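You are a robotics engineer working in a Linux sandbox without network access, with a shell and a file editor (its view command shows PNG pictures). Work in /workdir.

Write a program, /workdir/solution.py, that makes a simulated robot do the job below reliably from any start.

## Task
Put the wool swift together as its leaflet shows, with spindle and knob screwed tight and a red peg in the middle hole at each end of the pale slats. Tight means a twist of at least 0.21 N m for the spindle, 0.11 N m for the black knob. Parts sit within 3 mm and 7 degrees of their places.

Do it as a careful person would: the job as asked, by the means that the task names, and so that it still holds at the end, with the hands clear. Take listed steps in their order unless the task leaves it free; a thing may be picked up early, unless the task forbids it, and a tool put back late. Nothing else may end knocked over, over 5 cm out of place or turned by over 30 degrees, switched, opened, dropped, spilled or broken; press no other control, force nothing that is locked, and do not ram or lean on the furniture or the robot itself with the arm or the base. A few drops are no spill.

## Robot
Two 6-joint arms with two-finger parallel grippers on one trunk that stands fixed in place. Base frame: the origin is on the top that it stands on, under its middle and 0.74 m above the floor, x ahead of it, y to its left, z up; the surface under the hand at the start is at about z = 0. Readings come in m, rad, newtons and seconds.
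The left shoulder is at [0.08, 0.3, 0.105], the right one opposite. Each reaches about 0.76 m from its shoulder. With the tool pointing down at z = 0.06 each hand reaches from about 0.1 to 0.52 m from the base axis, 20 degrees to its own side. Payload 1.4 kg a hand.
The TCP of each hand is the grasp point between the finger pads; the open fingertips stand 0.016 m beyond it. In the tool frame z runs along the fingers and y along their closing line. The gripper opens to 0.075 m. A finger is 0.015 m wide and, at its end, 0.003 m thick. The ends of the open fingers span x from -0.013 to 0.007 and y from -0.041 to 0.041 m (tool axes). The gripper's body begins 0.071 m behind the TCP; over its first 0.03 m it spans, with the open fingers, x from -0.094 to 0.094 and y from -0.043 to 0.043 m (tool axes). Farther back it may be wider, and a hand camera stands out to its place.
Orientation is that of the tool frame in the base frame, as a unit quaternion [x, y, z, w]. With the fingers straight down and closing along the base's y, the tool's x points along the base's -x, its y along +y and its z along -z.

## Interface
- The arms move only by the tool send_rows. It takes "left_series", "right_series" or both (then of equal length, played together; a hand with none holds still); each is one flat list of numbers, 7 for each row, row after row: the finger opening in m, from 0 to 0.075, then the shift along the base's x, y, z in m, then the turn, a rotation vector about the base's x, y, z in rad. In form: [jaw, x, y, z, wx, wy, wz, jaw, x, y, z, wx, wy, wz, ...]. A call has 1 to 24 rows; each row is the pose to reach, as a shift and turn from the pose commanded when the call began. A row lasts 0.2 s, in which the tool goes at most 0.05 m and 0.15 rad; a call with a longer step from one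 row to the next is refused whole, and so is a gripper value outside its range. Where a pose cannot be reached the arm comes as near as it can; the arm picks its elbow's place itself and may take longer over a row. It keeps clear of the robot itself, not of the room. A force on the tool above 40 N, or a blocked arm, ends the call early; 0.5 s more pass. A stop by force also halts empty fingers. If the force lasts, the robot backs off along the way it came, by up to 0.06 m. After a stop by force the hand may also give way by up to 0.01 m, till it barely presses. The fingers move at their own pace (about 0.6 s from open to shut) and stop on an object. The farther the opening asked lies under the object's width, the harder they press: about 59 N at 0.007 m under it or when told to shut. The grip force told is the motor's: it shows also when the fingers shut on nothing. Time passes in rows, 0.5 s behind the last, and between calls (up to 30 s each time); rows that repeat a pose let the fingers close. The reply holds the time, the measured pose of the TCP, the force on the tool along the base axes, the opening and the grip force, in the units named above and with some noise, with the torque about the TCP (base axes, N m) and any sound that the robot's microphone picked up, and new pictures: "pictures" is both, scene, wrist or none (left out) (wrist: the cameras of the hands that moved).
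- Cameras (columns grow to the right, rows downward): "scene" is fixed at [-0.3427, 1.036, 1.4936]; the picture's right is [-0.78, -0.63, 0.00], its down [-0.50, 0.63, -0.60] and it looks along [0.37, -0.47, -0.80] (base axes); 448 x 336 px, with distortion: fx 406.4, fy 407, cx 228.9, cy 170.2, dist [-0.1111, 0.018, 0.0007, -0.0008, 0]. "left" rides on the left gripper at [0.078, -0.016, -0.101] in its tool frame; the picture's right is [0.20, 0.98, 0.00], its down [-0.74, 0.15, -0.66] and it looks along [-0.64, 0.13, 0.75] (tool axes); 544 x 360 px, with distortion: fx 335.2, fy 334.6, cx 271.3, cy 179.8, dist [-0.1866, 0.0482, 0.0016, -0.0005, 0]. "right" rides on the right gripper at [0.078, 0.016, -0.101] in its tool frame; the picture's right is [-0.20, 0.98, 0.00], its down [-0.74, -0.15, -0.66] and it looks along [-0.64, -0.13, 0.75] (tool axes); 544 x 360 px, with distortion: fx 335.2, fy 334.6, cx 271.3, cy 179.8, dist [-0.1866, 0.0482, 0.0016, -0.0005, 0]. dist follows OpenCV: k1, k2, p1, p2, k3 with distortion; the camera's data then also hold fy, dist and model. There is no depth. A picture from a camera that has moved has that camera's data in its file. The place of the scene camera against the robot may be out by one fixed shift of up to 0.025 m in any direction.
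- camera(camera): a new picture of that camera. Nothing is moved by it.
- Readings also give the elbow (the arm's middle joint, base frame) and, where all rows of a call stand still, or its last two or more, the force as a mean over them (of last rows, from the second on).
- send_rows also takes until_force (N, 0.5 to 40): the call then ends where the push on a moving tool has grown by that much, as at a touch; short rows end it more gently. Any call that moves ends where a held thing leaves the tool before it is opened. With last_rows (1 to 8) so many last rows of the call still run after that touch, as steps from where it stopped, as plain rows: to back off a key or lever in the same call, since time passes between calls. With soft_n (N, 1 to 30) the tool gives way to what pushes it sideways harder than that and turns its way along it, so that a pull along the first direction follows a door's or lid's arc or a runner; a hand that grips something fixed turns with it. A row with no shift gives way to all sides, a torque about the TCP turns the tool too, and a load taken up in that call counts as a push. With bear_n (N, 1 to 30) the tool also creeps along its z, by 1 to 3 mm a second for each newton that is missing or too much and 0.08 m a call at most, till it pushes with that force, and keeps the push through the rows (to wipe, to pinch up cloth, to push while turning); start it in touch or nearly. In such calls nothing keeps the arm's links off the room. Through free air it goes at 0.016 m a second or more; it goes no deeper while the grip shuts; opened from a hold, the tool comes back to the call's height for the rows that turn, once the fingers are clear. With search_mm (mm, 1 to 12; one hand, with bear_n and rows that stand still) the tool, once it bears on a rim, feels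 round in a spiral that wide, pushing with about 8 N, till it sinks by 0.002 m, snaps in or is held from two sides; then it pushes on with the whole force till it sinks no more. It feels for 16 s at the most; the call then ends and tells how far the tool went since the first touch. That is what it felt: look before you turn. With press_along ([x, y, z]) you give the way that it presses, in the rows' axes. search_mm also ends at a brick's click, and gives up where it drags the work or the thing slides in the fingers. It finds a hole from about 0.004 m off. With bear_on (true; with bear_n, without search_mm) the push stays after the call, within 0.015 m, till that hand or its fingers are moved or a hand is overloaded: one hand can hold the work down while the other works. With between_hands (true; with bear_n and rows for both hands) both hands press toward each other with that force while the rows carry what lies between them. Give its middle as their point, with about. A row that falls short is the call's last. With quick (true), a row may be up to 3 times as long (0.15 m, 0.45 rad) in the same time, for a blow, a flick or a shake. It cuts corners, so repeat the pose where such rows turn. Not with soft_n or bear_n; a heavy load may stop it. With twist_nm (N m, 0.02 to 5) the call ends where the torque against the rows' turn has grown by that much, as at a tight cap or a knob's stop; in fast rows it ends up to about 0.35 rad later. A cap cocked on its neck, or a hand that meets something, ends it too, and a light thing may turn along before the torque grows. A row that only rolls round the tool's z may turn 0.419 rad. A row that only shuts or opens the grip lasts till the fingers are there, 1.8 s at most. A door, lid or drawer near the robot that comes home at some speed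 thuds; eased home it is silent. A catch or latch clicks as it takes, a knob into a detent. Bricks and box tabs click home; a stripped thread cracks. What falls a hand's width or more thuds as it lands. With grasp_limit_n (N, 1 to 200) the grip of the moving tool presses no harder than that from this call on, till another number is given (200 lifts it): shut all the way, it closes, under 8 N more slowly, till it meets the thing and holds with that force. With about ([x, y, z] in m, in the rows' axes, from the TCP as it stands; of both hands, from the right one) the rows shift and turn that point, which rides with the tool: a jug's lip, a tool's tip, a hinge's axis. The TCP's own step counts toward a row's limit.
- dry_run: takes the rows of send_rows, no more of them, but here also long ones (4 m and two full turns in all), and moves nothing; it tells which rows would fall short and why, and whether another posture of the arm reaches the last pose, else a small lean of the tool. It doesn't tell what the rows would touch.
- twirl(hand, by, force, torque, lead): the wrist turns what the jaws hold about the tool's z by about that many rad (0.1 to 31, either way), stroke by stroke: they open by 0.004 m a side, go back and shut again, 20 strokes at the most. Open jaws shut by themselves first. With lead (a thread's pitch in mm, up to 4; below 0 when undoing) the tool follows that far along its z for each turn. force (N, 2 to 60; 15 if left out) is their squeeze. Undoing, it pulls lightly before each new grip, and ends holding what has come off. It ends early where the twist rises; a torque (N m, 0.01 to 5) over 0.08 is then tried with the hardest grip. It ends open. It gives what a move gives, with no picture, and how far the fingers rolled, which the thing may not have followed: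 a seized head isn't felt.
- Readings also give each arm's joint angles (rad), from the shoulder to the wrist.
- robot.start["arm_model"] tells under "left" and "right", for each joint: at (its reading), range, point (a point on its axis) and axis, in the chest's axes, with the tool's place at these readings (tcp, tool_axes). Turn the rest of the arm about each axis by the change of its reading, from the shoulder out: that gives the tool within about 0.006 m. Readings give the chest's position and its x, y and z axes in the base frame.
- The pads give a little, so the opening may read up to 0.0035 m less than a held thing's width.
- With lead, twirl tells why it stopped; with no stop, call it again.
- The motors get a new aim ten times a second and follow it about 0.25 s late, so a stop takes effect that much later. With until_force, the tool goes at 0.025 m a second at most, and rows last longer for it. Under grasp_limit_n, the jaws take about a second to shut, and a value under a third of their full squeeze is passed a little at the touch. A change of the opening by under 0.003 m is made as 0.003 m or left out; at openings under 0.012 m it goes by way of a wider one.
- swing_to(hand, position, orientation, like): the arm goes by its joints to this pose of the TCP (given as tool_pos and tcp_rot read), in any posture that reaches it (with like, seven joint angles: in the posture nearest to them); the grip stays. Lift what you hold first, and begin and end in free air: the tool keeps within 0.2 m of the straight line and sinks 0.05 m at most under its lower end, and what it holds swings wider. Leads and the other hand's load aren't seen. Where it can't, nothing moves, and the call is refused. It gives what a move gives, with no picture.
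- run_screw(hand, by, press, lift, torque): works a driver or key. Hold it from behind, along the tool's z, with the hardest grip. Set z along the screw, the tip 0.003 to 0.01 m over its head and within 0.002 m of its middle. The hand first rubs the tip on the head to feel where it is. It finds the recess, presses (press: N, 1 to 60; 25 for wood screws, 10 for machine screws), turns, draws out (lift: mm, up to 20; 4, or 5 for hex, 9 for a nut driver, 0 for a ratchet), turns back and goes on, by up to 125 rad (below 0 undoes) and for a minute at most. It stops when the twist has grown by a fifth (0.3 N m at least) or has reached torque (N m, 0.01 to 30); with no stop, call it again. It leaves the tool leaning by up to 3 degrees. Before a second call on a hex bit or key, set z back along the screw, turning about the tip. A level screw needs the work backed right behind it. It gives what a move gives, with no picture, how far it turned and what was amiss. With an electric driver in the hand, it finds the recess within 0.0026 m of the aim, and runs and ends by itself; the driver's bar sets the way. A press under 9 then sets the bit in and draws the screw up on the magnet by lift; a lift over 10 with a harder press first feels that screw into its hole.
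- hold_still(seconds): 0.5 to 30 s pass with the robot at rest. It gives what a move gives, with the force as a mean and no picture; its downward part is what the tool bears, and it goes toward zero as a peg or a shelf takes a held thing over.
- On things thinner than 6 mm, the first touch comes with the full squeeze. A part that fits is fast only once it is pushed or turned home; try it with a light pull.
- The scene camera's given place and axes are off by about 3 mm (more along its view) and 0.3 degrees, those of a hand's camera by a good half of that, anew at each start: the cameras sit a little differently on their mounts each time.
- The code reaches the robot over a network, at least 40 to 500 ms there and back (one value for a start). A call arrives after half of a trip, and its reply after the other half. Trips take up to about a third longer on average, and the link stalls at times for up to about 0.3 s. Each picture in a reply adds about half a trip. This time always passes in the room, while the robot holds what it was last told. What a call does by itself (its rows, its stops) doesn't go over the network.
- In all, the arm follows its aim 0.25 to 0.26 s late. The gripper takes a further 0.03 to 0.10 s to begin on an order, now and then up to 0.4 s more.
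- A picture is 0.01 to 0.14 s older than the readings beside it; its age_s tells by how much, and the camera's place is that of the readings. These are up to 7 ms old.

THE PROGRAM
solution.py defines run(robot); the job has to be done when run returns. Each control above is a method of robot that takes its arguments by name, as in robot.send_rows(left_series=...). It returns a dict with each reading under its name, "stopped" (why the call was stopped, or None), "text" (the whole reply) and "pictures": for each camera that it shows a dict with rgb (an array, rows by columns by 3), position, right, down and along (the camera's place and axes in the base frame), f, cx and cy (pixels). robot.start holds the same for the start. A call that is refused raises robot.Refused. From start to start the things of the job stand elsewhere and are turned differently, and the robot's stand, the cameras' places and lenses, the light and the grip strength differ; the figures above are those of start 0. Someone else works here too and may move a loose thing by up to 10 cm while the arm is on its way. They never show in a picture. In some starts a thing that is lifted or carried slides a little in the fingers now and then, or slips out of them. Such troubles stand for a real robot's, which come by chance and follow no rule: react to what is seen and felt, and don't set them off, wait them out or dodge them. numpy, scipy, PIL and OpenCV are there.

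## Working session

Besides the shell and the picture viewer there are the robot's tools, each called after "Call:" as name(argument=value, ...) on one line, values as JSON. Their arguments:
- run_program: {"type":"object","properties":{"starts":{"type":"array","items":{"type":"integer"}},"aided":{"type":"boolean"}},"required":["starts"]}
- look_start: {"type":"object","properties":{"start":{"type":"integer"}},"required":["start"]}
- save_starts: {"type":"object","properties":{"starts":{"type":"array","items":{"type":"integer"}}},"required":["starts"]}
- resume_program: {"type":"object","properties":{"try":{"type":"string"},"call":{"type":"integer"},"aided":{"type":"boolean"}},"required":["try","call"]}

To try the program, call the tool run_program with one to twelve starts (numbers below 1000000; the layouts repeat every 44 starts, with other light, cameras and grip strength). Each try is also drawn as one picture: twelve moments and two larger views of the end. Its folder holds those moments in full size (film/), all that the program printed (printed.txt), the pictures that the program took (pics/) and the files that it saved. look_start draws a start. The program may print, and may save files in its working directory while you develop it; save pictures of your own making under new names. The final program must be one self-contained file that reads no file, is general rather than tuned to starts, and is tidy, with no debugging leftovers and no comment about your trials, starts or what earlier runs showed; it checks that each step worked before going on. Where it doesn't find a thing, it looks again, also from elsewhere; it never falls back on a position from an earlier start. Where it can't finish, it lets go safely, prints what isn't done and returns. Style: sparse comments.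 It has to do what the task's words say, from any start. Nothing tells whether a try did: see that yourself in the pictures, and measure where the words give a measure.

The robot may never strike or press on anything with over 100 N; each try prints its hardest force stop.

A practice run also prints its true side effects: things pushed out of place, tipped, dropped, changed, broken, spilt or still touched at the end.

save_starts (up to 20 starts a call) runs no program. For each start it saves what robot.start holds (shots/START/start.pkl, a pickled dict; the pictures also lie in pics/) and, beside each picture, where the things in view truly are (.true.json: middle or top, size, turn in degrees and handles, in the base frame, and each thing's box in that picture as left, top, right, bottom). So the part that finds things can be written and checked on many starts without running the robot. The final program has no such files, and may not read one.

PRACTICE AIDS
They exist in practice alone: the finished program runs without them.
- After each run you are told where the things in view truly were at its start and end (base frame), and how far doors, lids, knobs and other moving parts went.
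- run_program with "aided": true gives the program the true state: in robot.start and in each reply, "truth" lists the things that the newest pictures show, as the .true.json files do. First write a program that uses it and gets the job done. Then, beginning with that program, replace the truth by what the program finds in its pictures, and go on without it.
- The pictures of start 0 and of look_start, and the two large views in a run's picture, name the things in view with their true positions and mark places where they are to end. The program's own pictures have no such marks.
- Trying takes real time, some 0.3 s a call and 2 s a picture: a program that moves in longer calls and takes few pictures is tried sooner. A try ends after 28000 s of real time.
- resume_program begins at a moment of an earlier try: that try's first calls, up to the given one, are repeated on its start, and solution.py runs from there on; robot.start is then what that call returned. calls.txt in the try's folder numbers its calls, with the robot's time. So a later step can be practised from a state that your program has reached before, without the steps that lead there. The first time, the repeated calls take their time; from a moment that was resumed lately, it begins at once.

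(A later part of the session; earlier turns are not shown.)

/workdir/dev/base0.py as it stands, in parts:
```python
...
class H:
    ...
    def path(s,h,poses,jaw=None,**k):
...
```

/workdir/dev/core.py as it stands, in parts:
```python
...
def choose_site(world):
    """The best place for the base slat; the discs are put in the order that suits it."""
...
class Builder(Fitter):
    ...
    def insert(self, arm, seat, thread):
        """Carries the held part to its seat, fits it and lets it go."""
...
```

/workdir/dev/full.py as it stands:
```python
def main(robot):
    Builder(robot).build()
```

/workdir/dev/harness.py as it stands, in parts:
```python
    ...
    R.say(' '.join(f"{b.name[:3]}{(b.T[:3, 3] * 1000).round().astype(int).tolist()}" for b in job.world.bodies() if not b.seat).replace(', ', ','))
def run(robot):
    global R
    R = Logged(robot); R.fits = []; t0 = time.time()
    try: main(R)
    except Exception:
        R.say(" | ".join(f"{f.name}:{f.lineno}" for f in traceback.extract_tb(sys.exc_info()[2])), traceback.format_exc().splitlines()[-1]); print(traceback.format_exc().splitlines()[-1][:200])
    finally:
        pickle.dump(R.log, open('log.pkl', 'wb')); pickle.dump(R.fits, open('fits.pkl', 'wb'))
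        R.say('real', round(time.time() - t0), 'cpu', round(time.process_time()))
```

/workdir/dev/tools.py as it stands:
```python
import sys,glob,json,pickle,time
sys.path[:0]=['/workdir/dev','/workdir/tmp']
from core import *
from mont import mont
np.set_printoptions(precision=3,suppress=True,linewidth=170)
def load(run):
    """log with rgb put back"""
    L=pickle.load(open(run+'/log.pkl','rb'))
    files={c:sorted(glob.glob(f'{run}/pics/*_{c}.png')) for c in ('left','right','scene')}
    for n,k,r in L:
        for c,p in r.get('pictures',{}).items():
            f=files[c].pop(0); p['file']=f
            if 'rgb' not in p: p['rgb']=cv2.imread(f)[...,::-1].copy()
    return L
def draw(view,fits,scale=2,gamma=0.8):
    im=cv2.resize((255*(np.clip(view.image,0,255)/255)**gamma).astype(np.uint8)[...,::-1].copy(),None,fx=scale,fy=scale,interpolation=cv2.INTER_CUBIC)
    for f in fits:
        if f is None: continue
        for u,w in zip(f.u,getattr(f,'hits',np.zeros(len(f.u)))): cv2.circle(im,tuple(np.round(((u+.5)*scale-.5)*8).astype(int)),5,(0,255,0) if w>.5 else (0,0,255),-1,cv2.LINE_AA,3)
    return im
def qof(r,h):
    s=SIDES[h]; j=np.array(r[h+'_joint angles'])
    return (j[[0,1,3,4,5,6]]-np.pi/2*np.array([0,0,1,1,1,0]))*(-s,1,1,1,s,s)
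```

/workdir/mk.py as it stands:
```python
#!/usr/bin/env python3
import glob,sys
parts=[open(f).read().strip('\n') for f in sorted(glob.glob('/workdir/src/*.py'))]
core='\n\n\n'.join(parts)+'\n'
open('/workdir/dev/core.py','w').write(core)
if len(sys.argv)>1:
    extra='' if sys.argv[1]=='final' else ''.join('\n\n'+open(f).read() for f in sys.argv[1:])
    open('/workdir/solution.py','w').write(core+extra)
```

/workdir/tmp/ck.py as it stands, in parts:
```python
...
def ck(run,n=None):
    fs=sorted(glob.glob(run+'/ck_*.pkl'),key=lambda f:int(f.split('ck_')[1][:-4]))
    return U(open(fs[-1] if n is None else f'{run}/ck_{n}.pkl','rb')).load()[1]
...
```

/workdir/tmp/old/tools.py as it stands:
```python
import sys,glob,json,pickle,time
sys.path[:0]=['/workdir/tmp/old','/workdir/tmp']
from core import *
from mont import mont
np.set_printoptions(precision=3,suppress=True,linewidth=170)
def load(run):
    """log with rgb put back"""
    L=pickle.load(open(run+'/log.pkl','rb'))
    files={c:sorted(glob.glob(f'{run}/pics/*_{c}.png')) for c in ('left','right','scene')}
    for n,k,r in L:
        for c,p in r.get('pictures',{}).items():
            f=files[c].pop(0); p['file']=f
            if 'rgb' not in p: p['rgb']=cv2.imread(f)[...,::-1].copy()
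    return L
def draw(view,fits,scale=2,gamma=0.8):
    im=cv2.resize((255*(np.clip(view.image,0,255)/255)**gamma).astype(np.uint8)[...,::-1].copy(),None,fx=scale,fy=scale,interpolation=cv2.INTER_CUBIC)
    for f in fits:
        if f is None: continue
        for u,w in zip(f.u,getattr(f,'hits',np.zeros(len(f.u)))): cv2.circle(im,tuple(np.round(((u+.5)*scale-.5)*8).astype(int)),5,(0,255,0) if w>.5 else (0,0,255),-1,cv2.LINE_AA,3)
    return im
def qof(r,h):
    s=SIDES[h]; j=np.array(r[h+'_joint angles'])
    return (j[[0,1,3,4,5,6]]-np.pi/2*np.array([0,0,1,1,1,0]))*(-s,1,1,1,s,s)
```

```bash
cd /workdir && export OMP_NUM_THREADS=1 && sed -i 's/^def run(robot):$/final_run = run\ndef run(robot):/' dev/harness.py && printf 'def main(robot):\n    final_run(robot)\n' > dev/full.py && ./mk.py dev/harness.py dev/full.py && python3 -m pyflakes solution.py 2>/dev/null | head; python3 -c "
import runpy; runpy.run_path('solution.py')" && rm -rf bak/src04 && cp -r src bak/src04; du -sh runs; df -h . | tail -1
```

```text
2.0G	runs
/dev/vda        252G  3.6G   78G   5% /
```

Call:
run_program(starts=[7,14,17,18,29,34,38,39,66,52,47,87])

```text
start 7: the program ran to its end; ended at 1312 s after 620 calls; force stops 0; side effects: none; picture: runs/027_start7/film.png
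truly, at the start (base frame, m): threaded base slat middle [0.326, 0.103, 0.009], turned 113.0 degrees; dark cross slat middle [0.349, 0.351, 0.009], turned 171.0 degrees; pale swift slat middle [0.429, 0.47, 0.009], turned -174.0 degrees; pale swift slat middle [0.475, 0.573, 0.009], turned 175.0 degrees; red peg middle [0.401, -0.11, 0.065], turned 90.0 degrees; red peg middle [0.458, -0.11, 0.065], turned 90.0 degrees; red peg middle [0.401, -0.17, 0.065], turned 90.0 degrees; red peg middle [0.458, -0.17, 0.065], turned 90.0 degrees; bearing disc middle [0.317, -0.272, 0.005], turned 100.0 degrees; bearing disc middle [0.45, 0.069, 0.005], turned -115.0 degrees; spindle middle [0.301, -0.101, 0.016], turned 157.0 degrees; black knob middle [0.158, -0.224, 0.014], turned -175.0 degrees; orange cotton reel middle [0.378, -0.37, 0.023], turned 90.0 degrees; yellow cotton reel middle [0.288, -0.375, 0.023], turned 90.0 degrees; green cotton reel middle [0.368, -0.445, 0.023], turned 90.0 degrees; peg block middle [0.4, -0.14, 0.013], turned -90.0 degrees
truly, at the end (base frame, m): threaded base slat middle [0.221, -0.025, 0.009], turned 94.0 degrees; dark cross slat middle [0.221, -0.025, 0.009], turned -174.0 degrees; pale swift slat middle [0.22, -0.024, 0.062], turned 139.0 degrees; pale swift slat middle [0.22, -0.024, 0.062], turned 49.0 degrees; red peg middle [0.312, -0.104, 0.11], turned 104.0 degrees; red peg middle [0.128, 0.055, 0.11], turned -83.0 degrees; red peg middle [0.3, 0.067, 0.111], turned -5.0 degrees; red peg middle [0.14, -0.117, 0.109], turned 13.0 degrees; bearing disc middle [0.221, -0.025, 0.075], turned -169.0 degrees; spindle middle [0.221, -0.025, 0.047], turned -131.0 degrees; black knob middle [0.221, -0.025, 0.095], turned 51.0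 degrees; blue cotton reel middle [0.283, -0.525, 0.023], turned 90.0 degrees; red cotton reel middle [0.278, -0.45, 0.023], turned 90.0 degrees; purple cotton reel middle [0.373, -0.52, 0.023], turned 90.0 degrees; yellow cotton reel middle [0.288, -0.375, 0.023], turned 90.0 degrees; green cotton reel middle [0.368, -0.445, 0.023], turned 90.0 degrees
Trying again: stopped in row 1 (left hand): the held thing left the tool; the commanded pose is now the measured one.
Trying again: there is no place to put the peg down.
The wool swift is put together.

start 14: the program ran to its end; ended at 1718 s after 858 calls; force stops 0; side effects: none; picture: runs/027_start14/film.png
truly, at the start (base frame, m): threaded base slat middle [0.31, -0.046, 0.009], turned 150.0 degrees; dark cross slat middle [0.386, 0.221, 0.009], turned -170.0 degrees; pale swift slat middle [0.432, 0.311, 0.009], turned 177.0 degrees; pale swift slat middle [0.488, 0.401, 0.009], turned 180.0 degrees; red peg middle [0.406, -0.296, 0.065], turned 110.0 degrees; red peg middle [0.46, -0.277, 0.065], turned 110.0 degrees; red peg middle [0.427, -0.352, 0.065], turned 110.0 degrees; red peg middle [0.48, -0.333, 0.065], turned 110.0 degrees; bearing disc middle [0.339, 0.091, 0.005], turned -40.0 degrees; bearing disc middle [0.241, -0.422, 0.005], turned 76.0 degrees; spindle middle [0.298, -0.285, 0.016], turned 119.0 degrees; black knob middle [0.17, -0.299, 0.014], turned -4.0 degrees; yellow cotton reel middle [0.288, -0.525, 0.023], turned 90.0 degrees; red cotton reel middle [0.278, -0.6, 0.023], turned 90.0 degrees; orange cotton reel middle [0.378, -0.52, 0.023], turned 90.0 degrees; green cotton reel middle [0.368, -0.595, 0.023], turned 90.0 degrees
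truly, at the end (base frame, m): threaded base slat middle [0.242, 0.09, 0.009], turned 132.0 degrees; dark cross slat middle [0.242, 0.09, 0.009], turned 44.0 degrees; pale swift slat middle [0.242, 0.09, 0.062], turned 176.0 degrees; pale swift slat middle [0.242, 0.09, 0.062], turned 87.0 degrees; red peg middle [0.364, 0.082, 0.11], turned 174.0 degrees; red peg middle [0.236, -0.031, 0.11], turned -51.0 degrees; red peg middle [0.248, 0.212, 0.11], turned 121.0 degrees; red peg middle [0.121, 0.099, 0.11], turned -168.0 degrees; bearing disc middle [0.242, 0.09, 0.048], turned -58.0 degrees; bearing disc middle [0.242, 0.09, 0.075], turned 166.0 degrees; spindle middle [0.242, 0.09, 0.047], turned -117.0 degrees; black knob middle [0.242, 0.09, 0.095], turned -3.0 degrees; red cotton reel middle [0.278, -0.6, 0.023], turned 90.0 degrees; yellow cotton reel middle [0.288, -0.525, 0.023], turned 90.0 degrees; blue cotton reel middle [0.283, -0.675, 0.023], turned 90.0 degrees; green cotton reel middle [0.368, -0.595, 0.023], turned 90.0 degrees
Trying again: the peg does not go into its place.
Trying again: the peg does not go into its place.
Trying again: the peg does not go into its place.
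The wool swift is put together.

start 17: the program ran to its end; ended at 790 s after 321 calls; force stops 0; side effects: none; picture: runs/027_start17/film.png
truly, at the start (base frame, m): threaded base slat middle [0.306, -0.017, 0.009], turned -132.0 degrees; dark cross slat middle [0.333, 0.184, 0.009], turned 177.0 degrees; pale swift slat middle [0.379, 0.267, 0.009], turned -178.0 degrees; pale swift slat middle [0.354, 0.388, 0.009], turned -179.0 degrees; red peg middle [0.339, -0.333, 0.065], turned 78.0 degrees; red peg middle [0.395, -0.345, 0.065], turned 78.0 degrees; red peg middle [0.326, -0.392, 0.065], turned 78.0 degrees; red peg middle [0.382, -0.404, 0.065], turned 78.0 degrees; bearing disc middle [0.399, -0.248, 0.005], turned -17.0 degrees; bearing disc middle [0.295, -0.222, 0.005], turned -121.0 degrees; spindle middle [0.224, -0.324, 0.016], turned 136.0 degrees; black knob middle [0.019, -0.455, 0.014], turned -36.0 degrees; peg block middle [0.332, -0.362, 0.013], turned -102.0 degrees; wool swift leaflet middle [0.576, -0.073, 0.133], turned -87.0 degrees; orange cotton reel middle [0.328, -0.57, 0.023], turned 90.0 degrees; red tape gun middle [0.297, 0.694, 0.029], turned 10.0 degrees
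truly, at the end (base frame, m): threaded base slat middle [0.276, -0.083, 0.009], turned -145.0 degrees; dark cross slat middle [0.276, -0.083, 0.009], turned 126.0 degrees; pale swift slat middle [0.277, -0.082, 0.062], turned 81.0 degrees; pale swift slat middle [0.277, -0.082, 0.062], turned 171.0 degrees; red peg middle [0.339, -0.333, 0.065], turned 78.0 degrees; red peg middle [0.395, -0.345, 0.065], turned 78.0 degrees; red peg middle [0.326, -0.392, 0.065], turned 78.0 degrees; red peg middle [0.382, -0.404, 0.065], turned 78.0 degrees; bearing disc middle [0.4, -0.245, 0.005], turned -18.0 degrees; spindle middle [0.276, -0.083, 0.047], turned -163.0 degrees; black knob middle [0.019, -0.455, 0.014], turned -36.0 degrees; yellow cotton reel middle [0.238, -0.575, 0.023], turned 90.0 degrees; red cotton reel middle [0.228, -0.65, 0.023], turned 90.0 degrees; blue cotton reel middle [0.233, -0.725, 0.023], turned 90.0 degrees; red tape gun middle [0.297, 0.694, 0.029], turned 10.0 degrees; orange cotton reel middle [0.328, -0.57, 0.023], turned 90.0 degrees
Trying again: there is no place to put the disc down.
Trying again: there is no place to put the disc down.
Trying again: there is no place to put the disc down.
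Trying again: there is no place to put the disc down.
Trying again: there is no place to put the disc down.
Trying again: there is no place to put the disc down.
Trying again: there is no place to put the disc down.
Trying again: there is no place to put the disc down.
Trying again: there is no place to put the disc down.
Giving up: there is no place to put the disc down. Not done: disc, knob, peg, peg, peg, peg.

start 18: the program ran to its end; ended at 2955 s after 1376 calls; force stops 0; side effects: none; picture: runs/027_start18/film.png
truly, at the start (base frame, m): threaded base slat middle [0.347, 0.214, 0.009], turned 83.0 degrees; dark cross slat middle [0.302, 0.41, 0.009], turned -180.0 degrees; pale swift slat middle [0.426, 0.473, 0.009], turned 177.0 degrees; pale swift slat middle [0.438, 0.536, 0.009], turned -179.0 degrees; red peg middle [0.304, -0.081, 0.065], turned 96.0 degrees; red peg middle [0.36, -0.075, 0.065], turned 96.0 degrees; red peg middle [0.31, -0.141, 0.065], turned 96.0 degrees; red peg middle [0.367, -0.135, 0.065], turned 96.0 degrees; bearing disc middle [0.202, 0.103, 0.005], turned 102.0 degrees; bearing disc middle [0.425, 0.02, 0.005], turned 57.0 degrees; spindle middle [0.188, -0.051, 0.016], turned 163.0 degrees; black knob middle [0.185, -0.303, 0.014], turned -68.0 degrees; orange cotton reel middle [0.328, -0.37, 0.023], turned 90.0 degrees; turned column middle [0.413, -0.47, 0.04], turned 90.0 degrees; green cotton reel middle [0.318, -0.445, 0.023], turned 90.0 degrees; yellow cotton reel middle [0.238, -0.375, 0.023], turned 90.0 degrees
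truly, at the end (base frame, m): threaded base slat middle [0.292, 0.151, 0.009], turned 65.0 degrees; dark cross slat middle [0.292, 0.151, 0.009], turned 156.0 degrees; pale swift slat middle [0.426, 0.473, 0.009], turned 177.0 degrees; pale swift slat middle [0.185, 0.601, 0.009], turned -90.0 degrees; red peg middle [0.304, -0.081, 0.065], turned 96.0 degrees; red peg middle [0.36, -0.075, 0.065], turned 96.0 degrees; red peg middle [0.31, -0.141, 0.065], turned 96.0 degrees; red peg middle [0.367, -0.135, 0.065], turned 96.0 degrees; bearing disc middle [0.292, 0.151, 0.048], turned 120.0 degrees; bearing disc middle [0.425, 0.02, 0.005], turned 57.0 degrees; spindle middle [0.292, 0.151, 0.047], turned 69.0 degrees; black knob middle [0.185, -0.303, 0.014], turned -68.0 degrees; blue cotton reel middle [0.233, -0.525, 0.023], turned 90.0 degrees; red cotton reel middle [0.228, -0.45, 0.023], turned 90.0 degrees; purple cotton reel middle [0.323, -0.52, 0.023], turned 90.0 degrees; green cotton reel middle [0.318, -0.445, 0.023], turned 90.0 degrees
Trying again: the lower pale slat cannot be taken to its place.
Trying again: the lower pale slat cannot be taken to its place.
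Trying again: the lower pale slat cannot be taken to its place.
Trying again: the lower pale slat cannot be taken to its place.
Trying again: the lower pale slat cannot be taken to its place.
Trying again: the lower pale slat cannot be taken to its place.
Trying again: the lower pale slat cannot be taken to its place.
Trying again: the lower pale slat cannot be taken to its place.
Trying again: the lower pale slat cannot be taken to its place.
Giving up: the lower pale slat cannot be taken to its place. Not done: lower pale slat, upper pale slat, disc, knob, peg, peg, peg, peg.

start 29: the program ran to its end; ended at 1401 s after 599 calls; force stops 0; side effects: none; picture: runs/027_start29/film.png
truly, at the start (base frame, m): threaded base slat middle [0.345, 0.117, 0.009], turned -114.0 degrees; dark cross slat middle [0.274, 0.339, 0.009], turned -157.0 degrees; pale swift slat middle [0.345, 0.466, 0.009], turned -176.0 degrees; pale swift slat middle [0.315, 0.544, 0.009], turned -178.0 degrees; red peg middle [0.324, -0.1, 0.065], turned 107.0 degrees; red peg middle [0.378, -0.083, 0.065], turned 107.0 degrees; red peg middle [0.341, -0.157, 0.065], turned 107.0 degrees; red peg middle [0.396, -0.14, 0.065], turned 107.0 degrees; bearing disc middle [0.202, 0.115, 0.005], turned 15.0 degrees; bearing disc middle [0.065, 0.096, 0.005], turned 148.0 degrees; spindle middle [0.16, -0.176, 0.016], turned 137.0 degrees; black knob middle [0.023, -0.172, 0.014], turned 124.0 degrees; turned column middle [0.363, -0.47, 0.04], turned 90.0 degrees; wool swift leaflet middle [0.542, 0.15, 0.133], turned -90.0 degrees; peg block middle [0.332, -0.129, 0.013], turned -73.0 degrees; green cotton reel middle [0.268, -0.445, 0.023], turned 90.0 degrees
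truly, at the end (base frame, m): threaded base slat middle [0.299, 0.113, 0.009], turned 43.0 degrees; dark cross slat middle [0.299, 0.113, 0.009], turned 135.0 degrees; pale swift slat middle [0.299, 0.113, 0.062], turned 87.0 degrees; pale swift slat middle [0.299, 0.113, 0.062], turned 176.0 degrees; red peg middle [0.421, 0.104, 0.11], turned 90.0 degrees; red peg middle [0.305, 0.235, 0.11], turned 155.0 degrees; red peg middle [0.293, -0.008, 0.11], turned 113.0 degrees; red peg middle [0.178, 0.122, 0.11], turned 138.0 degrees; bearing disc middle [0.3, 0.113, 0.075], turned 100.0 degrees; spindle middle [0.299, 0.113, 0.047], turned 37.0 degrees; black knob middle [0.299, 0.113, 0.095], turned -149.0 degrees; blue cotton reel middle [0.183, -0.525, 0.023], turned 90.0 degrees; purple cotton reel middle [0.273, -0.52, 0.023], turned 90.0 degrees; red cotton reel middle [0.178, -0.45, 0.023], turned 90.0 degrees; green cotton reel middle [0.268, -0.445, 0.023], turned 90.0 degrees; reel stand base middle [0.278, -0.69, 0.09], turned -90.0 degrees
Trying again: there is no room for the fingers at the spindle.
The wool swift is put together.

start 34: the program ran to its end; ended at 1332 s after 582 calls; force stops 0; side effects: none; picture: runs/027_start34/film.png
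truly, at the start (base frame, m): threaded base slat middle [0.426, 0.129, 0.009], turned -76.0 degrees; dark cross slat middle [0.311, 0.374, 0.009], turned -161.0 degrees; pale swift slat middle [0.369, 0.48, 0.009], turned 177.0 degrees; pale swift slat middle [0.464, 0.568, 0.009], turned -180.0 degrees; red peg middle [0.419, -0.121, 0.065], turned 89.0 degrees; red peg middle [0.476, -0.122, 0.065], turned 89.0 degrees; red peg middle [0.417, -0.181, 0.065], turned 89.0 degrees; red peg middle [0.474, -0.182, 0.065], turned 89.0 degrees; bearing disc middle [0.546, -0.247, 0.005], turned -73.0 degrees; spindle middle [0.321, -0.139, 0.016], turned -9.0 degrees; black knob middle [0.132, -0.19, 0.014], turned 94.0 degrees; orange cotton reel middle [0.378, -0.37, 0.023], turned 90.0 degrees; yellow cotton reel middle [0.288, -0.375, 0.023], turned 90.0 degrees; peg block middle [0.417, -0.151, 0.013], turned -91.0 degrees; green cotton reel middle [0.368, -0.445, 0.023], turned 90.0 degrees; turned column middle [0.463, -0.47, 0.04], turned 90.0 degrees
truly, at the end (base frame, m): threaded base slat middle [0.233, 0.049, 0.009], turned -73.0 degrees; dark cross slat middle [0.233, 0.049, 0.009], turned -161.0 degrees; pale swift slat middle [0.233, 0.048, 0.062], turned 150.0 degrees; pale swift slat middle [0.233, 0.049, 0.062], turned 60.0 degrees; red peg middle [0.293, 0.154, 0.11], turned 88.0 degrees; red peg middle [0.128, 0.11, 0.11], turned 119.0 degrees; red peg middle [0.339, -0.013, 0.11], turned 104.0 degrees; red peg middle [0.173, -0.057, 0.11], turned 127.0 degrees; bearing disc middle [0.233, 0.049, 0.075], turned 31.0 degrees; black knob middle [0.233, 0.049, 0.095], turned 134.0 degrees; blue cotton reel middle [0.283, -0.525, 0.023], turned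 90.0 degrees; red cotton reel middle [0.278, -0.45, 0.023], turned 90.0 degrees; purple cotton reel middle [0.373, -0.52, 0.023], turned 90.0 degrees; yellow cotton reel middle [0.288, -0.375, 0.023], turned 90.0 degrees; green cotton reel middle [0.368, -0.445, 0.023], turned 90.0 degrees; reel stand base middle [0.378, -0.69, 0.09], turned -90.0 degrees
Trying again: the spindle cannot be taken to its place.
Trying again: there is no free way for the right arm.
The wool swift is put together.

start 38: the program did not end by itself; ended at 234 s after 74 calls; force stops 0; side effects: none; picture: runs/027_start38/film.png
truly, at the start (base frame, m): threaded base slat middle [0.385, 0.146, 0.009], turned -133.0 degrees; dark cross slat middle [0.335, 0.308, 0.009], turned -178.0 degrees; pale swift slat middle [0.375, 0.424, 0.009], turned 179.0 degrees; pale swift slat middle [0.481, 0.486, 0.009], turned 179.0 degrees; red peg middle [0.315, -0.13, 0.065], turned 88.0 degrees; red peg middle [0.372, -0.132, 0.065], turned 88.0 degrees; red peg middle [0.313, -0.19, 0.065], turned 88.0 degrees; red peg middle [0.37, -0.192, 0.065], turned 88.0 degrees; bearing disc middle [0.418, -0.011, 0.005], turned 57.0 degrees; bearing disc middle [0.481, -0.139, 0.005], turned -122.0 degrees; spindle middle [0.228, -0.119, 0.055], turned 68.0 degrees; black knob middle [0.377, -0.323, 0.014], turned -119.0 degrees; orange cotton reel middle [0.378, -0.42, 0.023], turned 90.0 degrees; peg block middle [0.313, -0.16, 0.013], turned -92.0 degrees; green cotton reel middle [0.368, -0.495, 0.023], turned 90.0 degrees; turned column middle [0.463, -0.52, 0.04], turned 90.0 degrees
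truly, at the end (base frame, m): threaded base slat middle [0.385, 0.146, 0.009], turned -133.0 degrees; dark cross slat middle [0.335, 0.308, 0.009], turned -178.0 degrees; pale swift slat middle [0.375, 0.424, 0.009], turned 179.0 degrees; pale swift slat middle [0.481, 0.486, 0.009], turned 179.0 degrees; red peg middle [0.315, -0.13, 0.065], turned 88.0 degrees; red peg middle [0.372, -0.132, 0.065], turned 88.0 degrees; red peg middle [0.313, -0.19, 0.065], turned 88.0 degrees; red peg middle [0.37, -0.192, 0.065], turned 88.0 degrees; bearing disc middle [0.418, -0.011, 0.005], turned 57.0 degrees; bearing disc middle [0.481, -0.139, 0.005], turned -122.0 degrees; spindle middle [0.228, -0.119, 0.055], turned 68.0 degrees; black knob middle [0.377, -0.323, 0.014], turned -119.0 degrees; blue cotton reel middle [0.283, -0.575, 0.023], turned 90.0 degrees; red cotton reel middle [0.278, -0.5, 0.023], turned 90.0 degrees; yellow cotton reel middle [0.288, -0.425, 0.023], turned 90.0 degrees; purple cotton reel middle [0.373, -0.57, 0.023], turned 90.0 degrees

start 39: the program ran to its end; ended at 2927 s after 1353 calls; force stops 0; side effects: none; picture: runs/027_start39/film.png
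truly, at the start (base frame, m): threaded base slat middle [0.315, 0.14, 0.009], turned 119.0 degrees; dark cross slat middle [0.271, 0.418, 0.009], turned 166.0 degrees; pale swift slat middle [0.343, 0.511, 0.009], turned 177.0 degrees; pale swift slat middle [0.481, 0.635, 0.009], turned 173.0 degrees; red peg middle [0.411, -0.056, 0.065], turned 103.0 degrees; red peg middle [0.466, -0.043, 0.065], turned 103.0 degrees; red peg middle [0.424, -0.114, 0.065], turned 103.0 degrees; red peg middle [0.48, -0.101, 0.065], turned 103.0 degrees; bearing disc middle [0.074, -0.092, 0.005], turned -62.0 degrees; bearing disc middle [0.42, -0.208, 0.005], turned -96.0 degrees; spindle middle [0.361, -0.098, 0.055], turned 103.0 degrees; black knob middle [0.2, -0.038, 0.014], turned -5.0 degrees; orange cotton reel middle [0.378, -0.32, 0.023], turned 90.0 degrees; green cotton reel middle [0.368, -0.395, 0.023], turned 90.0 degrees; yellow cotton reel middle [0.288, -0.325, 0.023], turned 90.0 degrees; turned column middle [0.463, -0.42, 0.04], turned 90.0 degrees
truly, at the end (base frame, m): threaded base slat middle [0.274, 0.098, 0.009], turned 120.0 degrees; dark cross slat middle [0.274, 0.098, 0.009], turned -150.0 degrees; pale swift slat middle [0.343, 0.511, 0.009], turned 177.0 degrees; pale swift slat middle [0.105, 0.6, 0.009], turned -120.0 degrees; red peg middle [0.411, -0.056, 0.065], turned 103.0 degrees; red peg middle [0.466, -0.043, 0.065], turned 103.0 degrees; red peg middle [0.424, -0.114, 0.065], turned 103.0 degrees; red peg middle [0.48, -0.101, 0.065], turned 103.0 degrees; bearing disc middle [0.074, -0.092, 0.005], turned -62.0 degrees; bearing disc middle [0.274, 0.098, 0.048], turned -53.0 degrees; spindle middle [0.274, 0.098, 0.047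], turned 119.0 degrees; black knob middle [0.399, 0.259, 0.014], turned -19.0 degrees; blue cotton reel middle [0.283, -0.475, 0.023], turned 90.0 degrees; red cotton reel middle [0.278, -0.4, 0.023], turned 90.0 degrees; purple cotton reel middle [0.373, -0.47, 0.023], turned 90.0 degrees; reel stand base middle [0.378, -0.64, 0.09], turned -90.0 degrees
Trying again: the lower pale slat lies the other way up.
Trying again: the lower pale slat cannot be taken to its place.
Trying again: the lower pale slat cannot be taken to its place.
Trying again: the lower pale slat cannot be taken to its place.
Trying again: the lower pale slat cannot be taken to its place.
Trying again: the lower pale slat cannot be taken to its place.
Trying again: the lower pale slat cannot be taken to its place.
Trying again: the lower pale slat cannot be taken to its place.
Trying again: the lower pale slat cannot be taken to its place.
Giving up: the lower pale slat cannot be taken to its place. Not done: lower pale slat, upper pale slat, disc, knob, peg, peg, peg, peg.

start 66: the program ran to its end; ended at 1240 s after 616 calls; force stops 0; side effects: none; picture: runs/027_start66/film.png
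truly, at the start (base frame, m): threaded base slat middle [0.336, -0.049, 0.009], turned -79.0 degrees; dark cross slat middle [0.342, 0.189, 0.009], turned 177.0 degrees; pale swift slat middle [0.357, 0.331, 0.009], turned 176.0 degrees; pale swift slat middle [0.408, 0.419, 0.009], turned -176.0 degrees; red peg middle [0.488, -0.269, 0.065], turned 81.0 degrees; red peg middle [0.544, -0.278, 0.065], turned 81.0 degrees; red peg middle [0.478, -0.328, 0.065], turned 81.0 degrees; red peg middle [0.534, -0.337, 0.065], turned 81.0 degrees; bearing disc middle [0.291, -0.337, 0.005], turned -34.0 degrees; bearing disc middle [0.201, -0.049, 0.005], turned 80.0 degrees; spindle middle [0.288, -0.356, 0.025], turned -167.0 degrees; black knob middle [0.18, -0.378, 0.014], turned -133.0 degrees; yellow cotton reel middle [0.288, -0.525, 0.023], turned 90.0 degrees; red cotton reel middle [0.278, -0.6, 0.023], turned 90.0 degrees; orange cotton reel middle [0.378, -0.52, 0.023], turned 90.0 degrees; green cotton reel middle [0.368, -0.595, 0.023], turned 90.0 degrees
truly, at the end (base frame, m): threaded base slat middle [0.236, 0.043, 0.009], turned -149.0 degrees; dark cross slat middle [0.235, 0.043, 0.009], turned 121.0 degrees; pale swift slat middle [0.235, 0.043, 0.062], turned 75.0 degrees; pale swift slat middle [0.235, 0.043, 0.062], turned 165.0 degrees; red peg middle [0.353, 0.011, 0.11], turned 120.0 degrees; red peg middle [0.117, 0.076, 0.11], turned -160.0 degrees; red peg middle [0.268, 0.161, 0.11], turned 118.0 degrees; red peg middle [0.204, -0.075, 0.11], turned 19.0 degrees; bearing disc middle [0.235, 0.043, 0.075], turned 69.0 degrees; bearing disc middle [0.235, 0.043, 0.048], turned 80.0 degrees; spindle middle [0.236, 0.043, 0.047], turned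 -140.0 degrees; black knob middle [0.236, 0.043, 0.095], turned -103.0 degrees; red cotton reel middle [0.278, -0.6, 0.023], turned 90.0 degrees; yellow cotton reel middle [0.288, -0.525, 0.023], turned 90.0 degrees; blue cotton reel middle [0.283, -0.675, 0.023], turned 90.0 degrees; green cotton reel middle [0.368, -0.595, 0.023], turned 90.0 degrees
The wool swift is put together.

start 52: the program ran to its end; ended at 1486 s after 663 calls; force stops 0; side effects: none; picture: runs/027_start52/film.png
truly, at the start (base frame, m): threaded base slat middle [0.296, 0.25, 0.009], turned 31.0 degrees; dark cross slat middle [0.257, 0.461, 0.009], turned -176.0 degrees; pale swift slat middle [0.361, 0.528, 0.009], turned 178.0 degrees; pale swift slat middle [0.35, 0.632, 0.009], turned -170.0 degrees; red peg middle [0.396, -0.095, 0.065], turned 60.0 degrees; red peg middle [0.445, -0.124, 0.065], turned 60.0 degrees; red peg middle [0.366, -0.147, 0.065], turned 60.0 degrees; red peg middle [0.415, -0.176, 0.065], turned 60.0 degrees; bearing disc middle [0.204, -0.052, 0.005], turned 1.0 degrees; bearing disc middle [0.356, 0.123, 0.005], turned 88.0 degrees; spindle middle [0.289, -0.081, 0.016], turned -32.0 degrees; orange cotton reel middle [0.328, -0.32, 0.023], turned 90.0 degrees; turned column middle [0.413, -0.42, 0.04], turned 90.0 degrees; green cotton reel middle [0.318, -0.395, 0.023], turned 90.0 degrees; yellow cotton reel middle [0.238, -0.325, 0.023], turned 90.0 degrees; peg block middle [0.38, -0.121, 0.013], turned -120.0 degrees
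truly, at the end (base frame, m): threaded base slat middle [0.268, 0.109, 0.009], turned -131.0 degrees; dark cross slat middle [0.269, 0.109, 0.009], turned 139.0 degrees; pale swift slat middle [0.268, 0.11, 0.062], turned 93.0 degrees; pale swift slat middle [0.268, 0.109, 0.062], turned -176.0 degrees; red peg middle [0.389, 0.118, 0.11], turned 77.0 degrees; red peg middle [0.145, 0.102, 0.11], turned 103.0 degrees; red peg middle [0.26, 0.232, 0.11], turned 69.0 degrees; red peg middle [0.275, -0.012, 0.11], turned -42.0 degrees; bearing disc middle [0.268, 0.109, 0.075], turned 24.0 degrees; spindle middle [0.268, 0.109, 0.047], turned 84.0 degrees; black knob middle [0.268, 0.109, 0.095], turned 44.0 degrees; blue cotton reel middle [0.233, -0.475, 0.023], turned 90.0 degrees; reel stand base middle [0.328, -0.64, 0.09], turned -90.0 degrees; purple cotton reel middle [0.323, -0.47, 0.023], turned 90.0 degrees; red cotton reel middle [0.228, -0.4, 0.023], turned 90.0 degrees; green cotton reel middle [0.318, -0.395, 0.023], turned 90.0 degrees
The wool swift is put together.

start 47: the program ran to its end; ended at 2029 s after 900 calls; force stops 0; side effects: none; picture: runs/027_start47/film.png
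truly, at the start (base frame, m): threaded base slat middle [0.387, 0.028, 0.009], turned 30.0 degrees; dark cross slat middle [0.335, 0.175, 0.009], turned 177.0 degrees; pale swift slat middle [0.381, 0.313, 0.009], turned 178.0 degrees; pale swift slat middle [0.283, 0.413, 0.009], turned -167.0 degrees; red peg middle [0.411, -0.261, 0.065], turned 95.0 degrees; red peg middle [0.468, -0.262, 0.065], turned 88.0 degrees; red peg middle [0.409, -0.321, 0.065], turned 88.0 degrees; red peg middle [0.466, -0.322, 0.065], turned 88.0 degrees; bearing disc middle [0.352, -0.452, 0.005], turned -68.0 degrees; bearing disc middle [0.498, -0.13, 0.005], turned 100.0 degrees; spindle middle [0.297, -0.28, 0.016], turned -179.0 degrees; black knob middle [0.216, -0.306, 0.014], turned 119.0 degrees; peg block middle [0.409, -0.291, 0.013], turned -92.0 degrees; wool swift leaflet middle [0.643, -0.016, 0.133], turned -88.0 degrees; orange cotton reel middle [0.378, -0.52, 0.023], turned 90.0 degrees; red cotton reel middle [0.278, -0.6, 0.023], turned 90.0 degrees
truly, at the end (base frame, m): threaded base slat middle [0.224, 0.041, 0.009], turned 17.0 degrees; dark cross slat middle [0.224, 0.042, 0.009], turned 108.0 degrees; pale swift slat middle [0.223, 0.042, 0.062], turned 60.0 degrees; pale swift slat middle [0.223, 0.042, 0.062], turned 150.0 degrees; red peg middle [0.328, -0.02, 0.111], turned 126.0 degrees; red peg middle [0.162, -0.064, 0.11], turned 159.0 degrees; red peg middle [0.284, 0.148, 0.11], turned -145.0 degrees; red peg middle [0.117, 0.104, 0.109], turned 150.0 degrees; bearing disc middle [0.223, 0.041, 0.075], turned 37.0 degrees; spindle middle [0.224, 0.041, 0.047], turned -160.0 degrees; black knob middle [0.224, 0.041, 0.095], turned -140.0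 degrees; red cotton reel middle [0.278, -0.6, 0.023], turned 90.0 degrees; yellow cotton reel middle [0.288, -0.525, 0.023], turned 90.0 degrees; blue cotton reel middle [0.283, -0.675, 0.023], turned 90.0 degrees; green cotton reel middle [0.368, -0.595, 0.023], turned 90.0 degrees; orange cotton reel middle [0.378, -0.52, 0.023], turned 90.0 degrees
Trying again: the peg does not go into its place.
Trying again: the peg does not go into its place.
Trying again: the peg does not go into its place.
Trying again: the lower pale slat is not where it was.
Trying again: the lower pale slat is not where it was.
The wool swift is put together.

start 87: the program ran to its end; ended at 1810 s after 767 calls; force stops 0; side effects: none; picture: runs/027_start87/film.png
truly, at the start (base frame, m): threaded base slat middle [0.282, 0.187, 0.009], turned 61.0 degrees; dark cross slat middle [0.259, 0.379, 0.009], turned 179.0 degrees; pale swift slat middle [0.271, 0.458, 0.009], turned -177.0 degrees; pale swift slat middle [0.243, 0.569, 0.009], turned 173.0 degrees; red peg middle [0.231, -0.081, 0.065], turned 94.0 degrees; red peg middle [0.288, -0.077, 0.065], turned 94.0 degrees; red peg middle [0.235, -0.14, 0.065], turned 94.0 degrees; red peg middle [0.292, -0.136, 0.065], turned 94.0 degrees; bearing disc middle [0.315, 0.012, 0.005], turned 156.0 degrees; bearing disc middle [0.115, 0.176, 0.005], turned -135.0 degrees; spindle middle [0.132, -0.053, 0.016], turned 157.0 degrees; black knob middle [0.182, -0.233, 0.014], turned 91.0 degrees; orange cotton reel middle [0.278, -0.37, 0.023], turned 90.0 degrees; turned column middle [0.363, -0.47, 0.04], turned 90.0 degrees; wool swift leaflet middle [0.524, 0.127, 0.133], turned -90.0 degrees; peg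 block middle [0.232, -0.111, 0.013], turned -86.0 degrees
truly, at the end (base frame, m): threaded base slat middle [0.228, 0.113, 0.009], turned 26.0 degrees; dark cross slat middle [0.228, 0.113, 0.009], turned 117.0 degrees; pale swift slat middle [0.228, 0.113, 0.062], turned 70.0 degrees; pale swift slat middle [0.228, 0.113, 0.062], turned 161.0 degrees; red peg middle [0.343, 0.073, 0.11], turned -107.0 degrees; red peg middle [0.186, -0.001, 0.11], turned 74.0 degrees; red peg middle [0.112, 0.153, 0.11], turned -168.0 degrees; red peg middle [0.27, 0.227, 0.11], turned -106.0 degrees; bearing disc middle [0.228, 0.113, 0.075], turned -131.0 degrees; black knob middle [0.228, 0.113, 0.095], turned -164.0 degrees; blue cotton reel middle [0.183, -0.525, 0.023], turned 90.0 degrees; purple cotton reel middle [0.273, -0.52, 0.023], turned 90.0 degrees; red cotton reel middle [0.178, -0.45, 0.023], turned 90.0 degrees; green cotton reel middle [0.268, -0.445, 0.023], turned 90.0 degrees; reel stand base middle [0.278, -0.69, 0.09], turned -90.0 degrees; yellow cotton reel middle [0.188, -0.375, 0.023], turned 90.0 degrees
Trying again: the peg does not go into its place.
The wool swift is put together.
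```

```bash
cd /workdir; for s in 38; do echo == $s; cut -c1-200 runs/027_start$s/dbg.txt | tail -50; tail -5 runs/027_start$s/printed.txt; tail -3 runs/027_start$s/calls.txt | cut -c1-200; done; grep -H "real" runs/027*/dbg.txt
```

```text
== 38
 21    33 v32 l 
 21    33 v33 r 
 21    33 v34 l 
 21    33 v35 r 
 21    33 v36 r 
 24    67 watch right 1.2369 [ 0.29  0.74 -0.61] 0.34
 25    67 v37 r upp:234,0.66,0.7,7 Mbas:190,0.90,0.6,7 !cro:117,0.45,0.5,0
 25    67 search spindle False [0. 0. 0.] [0. 0. 1.] []
 29    85 watch left 1.314 [-0.49 -0.62 -0.61] 0.3468
 30    85 v38 l 
 30    85 search spindle False [0. 0. 0.] [0. 0. 1.] []
 33   101 watch right 1.1445 [ 0.73  0.31 -0.61] 0.3441
 34   101 v39 r upp:56,0.66,0.5,0
 34   101 search spindle False [0. 0. 0.] [0. 0. 1.] []
 37   114 watch left 1.2192 [ 0.09 -0.79 -0.61] 0.3425
 38   114 v40 l 
 38   114 search spindle False [0. 0. 0.] [0. 0. 1.] []
 42   134 watch left 1.4036 [-0.14 -0.89 -0.44] 0.3464
 43   134 v41 l 
 43   134 search spindle False [0. 0. 0.] [0. 0. 1.] []
 44   142 watch left 1.1657 [-0.24 -0.61 -0.75] 0.3327
 45   142 v42 l dis:48,0.70,0.7,2
 45   142 search spindle False [0. 0. 0.] [0. 0. 1.] []
 48   154 watch right 1.108 [ 0.61 -0.26 -0.75] 0.3429
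 49   154 v43 r 
 49   154 search spindle False [0. 0. 0.] [0. 0. 1.] []
 52   166 watch left 2.1963 [-0.14 -0.89 -0.44] 0.6155
 53   166 v44 l 
 53   166 search spindle False [0. 0. 0.] [0. 0. 1.] []
 55   175 watch left 1.1823 [ 0.39  0.53 -0.75] 0.3355
 56   175 v45 l Mbas:142,1.00,1.0,2
 56   175 search spindle False [0. 0. 0.] [0. 0. 1.] []
 59   188 watch right 1.3306 [-0.31  0.73 -0.61] 0.344
 60   188 v46 r 
 60   188 search spindle False [0. 0. 0.] [0. 0. 1.] []
 63   202 watch left 1.1173 [ 0.65 -0.08 -0.75] 0.3411
 64   202 v47 l bas:154,0.97,1.0,16
 64   202 search spindle False [0. 0. 0.] [0. 0. 1.] []
 67   216 watch right 1.8822 [-0.14  0.89 -0.44] 0.5159
 68   216 v48 r 
 68   216 search spindle False [0. 0. 0.] [0. 0. 1.] []
 71   229 watch left 1.0906 [ 0.74  0.29 -0.61] 0.3415
 72   229 v49 l 
 72   229 search spindle False [0. 0. 0.] [0. 0. 1.] []
 73   234 watch left 1.0993 [ 0.08  0.65 -0.75] 0.3411
 74   234 v50 l 
 74   234 search spindle False [0. 0. 0.] [0. 0. 1.] []
 74   234 DONE survey
 74   234 bas[386,145,0] cro[337,308,0] low[378,424,0] upp[485,484,0] kno[377,-324,0] dis[419,-11,0] dis[482,-140,0] peg[314,-190,10] peg[316,-130,10] peg[371,-193,10] peg[373,-133,10] blo[314,-160,0]
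 74   234 CHECKPOINT 74 74
72 229.1 s camera
73 233.8 s send_rows
74 234.1 s camera
runs/027_start14/dbg.txt:858  1718 real 3409 cpu 166
runs/027_start17/dbg.txt:321   790 real 1601 cpu 128
runs/027_start18/dbg.txt:1376  2954 real 4537 cpu 731
runs/027_start29/dbg.txt:599  1401 real 2653 cpu 133
runs/027_start34/dbg.txt:582  1332 real 2599 cpu 160
runs/027_start39/dbg.txt:1353  2927 real 4683 cpu 956
runs/027_start47/dbg.txt:900  2029 real 3663 cpu 157
runs/027_start52/dbg.txt:663  1486 real 2792 cpu 130
runs/027_start66/dbg.txt:616  1240 real 2450 cpu 137
runs/027_start7/dbg.txt:620  1312 real 2617 cpu 161
runs/027_start87/dbg.txt:767  1810 real 3563 cpu 163
```

```bash
cd /workdir && for s in 17; do echo == $s; cut -c1-200 runs/027_start$s/dbg.txt | tail -32 | head -16; done;  for s in 18 39; do echo == $s; grep -A14 "DONE disc" runs/027_start$s/dbg.txt | cut -c1-220; done
```

```text
== 17
289   690 entry [ 0.29 -0.21 30.47] [-0.6  0.3 -0.1]
290   692 sink [ 0.67 -1.66 25.94] [ 2.2 -5.2  0.7]
291   694 sink [-0.21 -0.28 17.77] [ 2.1 -6.   0.5]
292   696 sink [-0.19 -0.06  6.91] [ 1.5 -5.6  0.2]
293   698 sink [0.06 0.08 0.68] [ 1.9 -4.7  1.6]
294   698 v104 r !low:437,0.78,0.8,1 spi:41,0.73,0.9,0
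294   698 seen right [-0.55  0.54 -0.21] [0.7  0.8  0.53]
295   698 v105 l 
295   698 seen left [ 0.07 -0.22 -0.13] [0.28 0.13 0.2 ]
298   705 v106 l 
298   705 placed upper pale slat [-0.08 -0.23 -0.54] 0.2616 89.9144
298   705 DONE upper pale slat
298   705 bas[278,-86,0] kno[19,-462,0] dis[401,-251,0] peg[328,-396,10] peg[340,-337,10] peg[384,-407,10] peg[396,-349,10] blo[333,-366,0] lea[484,-81,0]
298   705 CHECKPOINT 298 298
298   705 fetch disc 2.6143 inf
298   705 hold right [-2.38  0.   18.06] 0.2 0.06
== 18
239   501 DONE disc
239   501 bas[289,148,1] low[424,460,0] upp[426,475,1] kno[180,-308,0] dis[421,17,1] peg[306,-144,11] peg[299,-84,11] peg[362,-138,11] peg[356,-78,11] blo[301,-114,1] lea[504,144,0]
239   501 CHECKPOINT 239 239
239   501 fetch lower pale slat inf inf
239   501 TROUBLE the lower pale slat cannot be taken to its place
242   518 watch left 1.5011 [ 0.32  0.73 -0.61] 0.3399
243   518 v91 l upp:465,0.87,0.9,19
243   518 search lower pale slat True [436.13 537.27  18.  ] [ 0. -0. -1.] [np.float64(6.3), np.float64(5.8), np.float64(4.1), np.float64(3.7), np.float64(0.7)]
244   525 watch left 1.1645 [ 0.79  0.09 -0.61] 0.2239
245   525 v92 l upp:193,0.73,0.8,6
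245   525 search lower pale slat True [429.28 535.55  18.  ] [-0.  0. -1.] [np.float64(11.6), np.float64(10.5), np.float64(7.4), np.float64(7.0)]
245   525 v93 l upp:188,0.74,0.8,2
245   525 fetch lower pale slat inf 51.7841
247   552 v94 l 
247   552 flip lower pale slat [0.93 0.84]
== 39
225   462 DONE disc
225   462 bas[271,98,0] low[478,636,0] upp[478,636,0] kno[397,259,0] dis[73,-94,0] peg[422,-115,11] peg[409,-57,10] peg[478,-102,10] peg[464,-43,10] blo[415,-86,0] lea[543,184,0]
225   462 CHECKPOINT 225 225
225   462 fetch lower pale slat 2.3208 inf
225   462 hold left [25.94  0.   19.32] 0.6 0.054
229   474 v88 l 
229   474 flip lower pale slat [0.87 1.  ]
229   474 TROUBLE the lower pale slat lies the other way up
230   476 fetch lower pale slat inf 53.1203
232   490 v89 l 
232   490 flip lower pale slat [1.   0.94]
234   493 v90 l 
235   496 settle [-0.36  0.4   0.02]
235   496 settle [-0.36  0.4   0.02]
236   498 grip 0.0333 0.034
```

```bash
cd /workdir && export OMP_NUM_THREADS=1 && cat > tmp/a1.py <<'E'
import sys; sys.path.insert(0,'tmp')
from ck import *
import resource
j=ck('runs/027_start38'); w=j.world; t=time.time()
s=choose_site(w); print(s[:3,3],time.time()-t,resource.getrusage(0).ru_maxrss/1e3)
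E
timeout 300 python3 tmp/a1.py; ls -la --time-style=full-iso runs/027_start38 | grep -v " [vw]0" ; ls -la --time-style=full-iso runs/027_start38/w0074.gz; cat runs/027_start38/printed.txt; free -m; V=1 python3 tmp/sv.py runs/027_start18 | cut -c1-200
```

```text
[0.26  0.075 0.   ] 23.760375499725342 387.22
total 16212
drwxr-xr-x  4 agent agent    4096 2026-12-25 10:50:00.885185207 +0000 .
drwxr-xr-x 57 agent agent    4096 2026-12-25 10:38:49.893215340 +0000 ..
-rw-r--r--  1 agent agent    1430 1970-01-01 00:00:00.000000000 +0000 calls.txt
-rw-r--r--  1 agent agent 6043035 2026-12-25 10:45:38.513540627 +0000 ck_74.pkl
-rw-r--r--  1 agent agent    2936 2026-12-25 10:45:38.513540627 +0000 dbg.txt
drwxr-xr-x  2 agent agent    4096 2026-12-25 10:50:00.869185207 +0000 film
-rw-r--r--  1 agent agent 1415399 1970-01-01 00:00:00.000000000 +0000 film.png
drwxr-xr-x  2 agent agent    4096 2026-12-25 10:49:45.681185889 +0000 pics
-rw-r--r--  1 agent agent       0 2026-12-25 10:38:50.175302721 +0000 printed.txt
-rw-r--r--  1 agent agent  129835 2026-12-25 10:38:49.562038377 +0000 solution.py
-rw-r--r-- 1 agent agent 278924 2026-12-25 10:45:38.397196995 +0000 runs/027_start38/w0074.gz
               total        used        free      shared  buff/cache   available
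Mem:            3984         339        2876          13        1008        3645
Swap:              0           0           0
l bas:227,0.91,6 !upp:336,0.92,24 !low:317,0.78,18 cro:325,0.89,7
l !low:517,0.82,3 upp:342,0.93,7 cro:219,0.81,15 bas:119,1.00,20 lea:79,0.87,1
r bas:359,0.96,7 low:81,0.99,0 upp:124,0.97,0 !lea:65,0.52,1 cro:26,0.60,0
l bas:184,0.93,8 low:40,0.89,0 upp:51,0.85,0 lea:59,0.61,4 cro:23,0.70,0
l blo:268,0.93,6 peg:106,0.98,1 peg:106,0.99,2 peg:101,0.98,1 peg:116,0.98,1 lea:41,0.66,5
l cro:204,0.85,4 upp:84,0.99,21 low:137,1.00,2
r blo:218,0.94,13 peg:109,0.85,2 peg:101,0.68,0 peg:100,1.00,1 peg:44,1.00,0
r blo:129,0.97,7 peg:114,0.99,0 peg:105,0.84,0 peg:105,0.65,1 lea:48,0.81,2
l blo:141,0.98,11 peg:76,1.00,1 lea:67,0.64,8 peg:27,1.00,0 !bas:25,0.21,0
r blo:55,0.75,0
r 
r 
l low:310,0.61,5 upp:306,0.75,0
l low:444,0.90,4
r lea:66,0.97,9 peg:16,0.94,1
l 
l 
l 
r 
r 
l !bas:17,0.47,0
r 
r 
r 
l low:230,0.65,1 cro:327,0.84,8 bas:328,0.79,1 upp:280,0.78,4
l low:364,0.96,5 upp:437,0.92,4 cro:227,1.00,2 bas:120,1.00,10 lea:80,0.81,8
r bas:358,0.96,2 low:77,0.90,1 upp:123,0.97,0 lea:65,0.60,4 cro:45,1.00,1 peg:17,0.94,1
l bas:268,0.79,4 low:55,0.89,1 upp:230,0.75,2 lea:60,0.63,2 !cro:36,0.15,0
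l blo:268,0.98,2 peg:116,0.99,0 peg:117,0.98,0 peg:116,0.98,0 peg:102,0.98,0 lea:40,0.80,1
l cro:204,0.86,8 low:121,1.00,1 upp:152,1.00,1
r blo:216,0.99,2 peg:109,0.86,0 peg:100,1.00,0 peg:101,0.67,0 peg:44,1.00,0
r blo:123,0.99,1 peg:114,0.98,0 peg:104,0.68,0 peg:103,0.89,0 lea:48,0.75,1
l blo:140,0.99,2 peg:78,1.00,0 !lea:67,0.49,4 peg:27,0.93,0
r blo:72,0.88,4
r 
r 
027_start18 bas:12 cro:5 low:6 upp:7 spi:5 kno:2 dis:6 dis:8 blo:nan chi [7.5, 11.1] bad 4/43 24s
```

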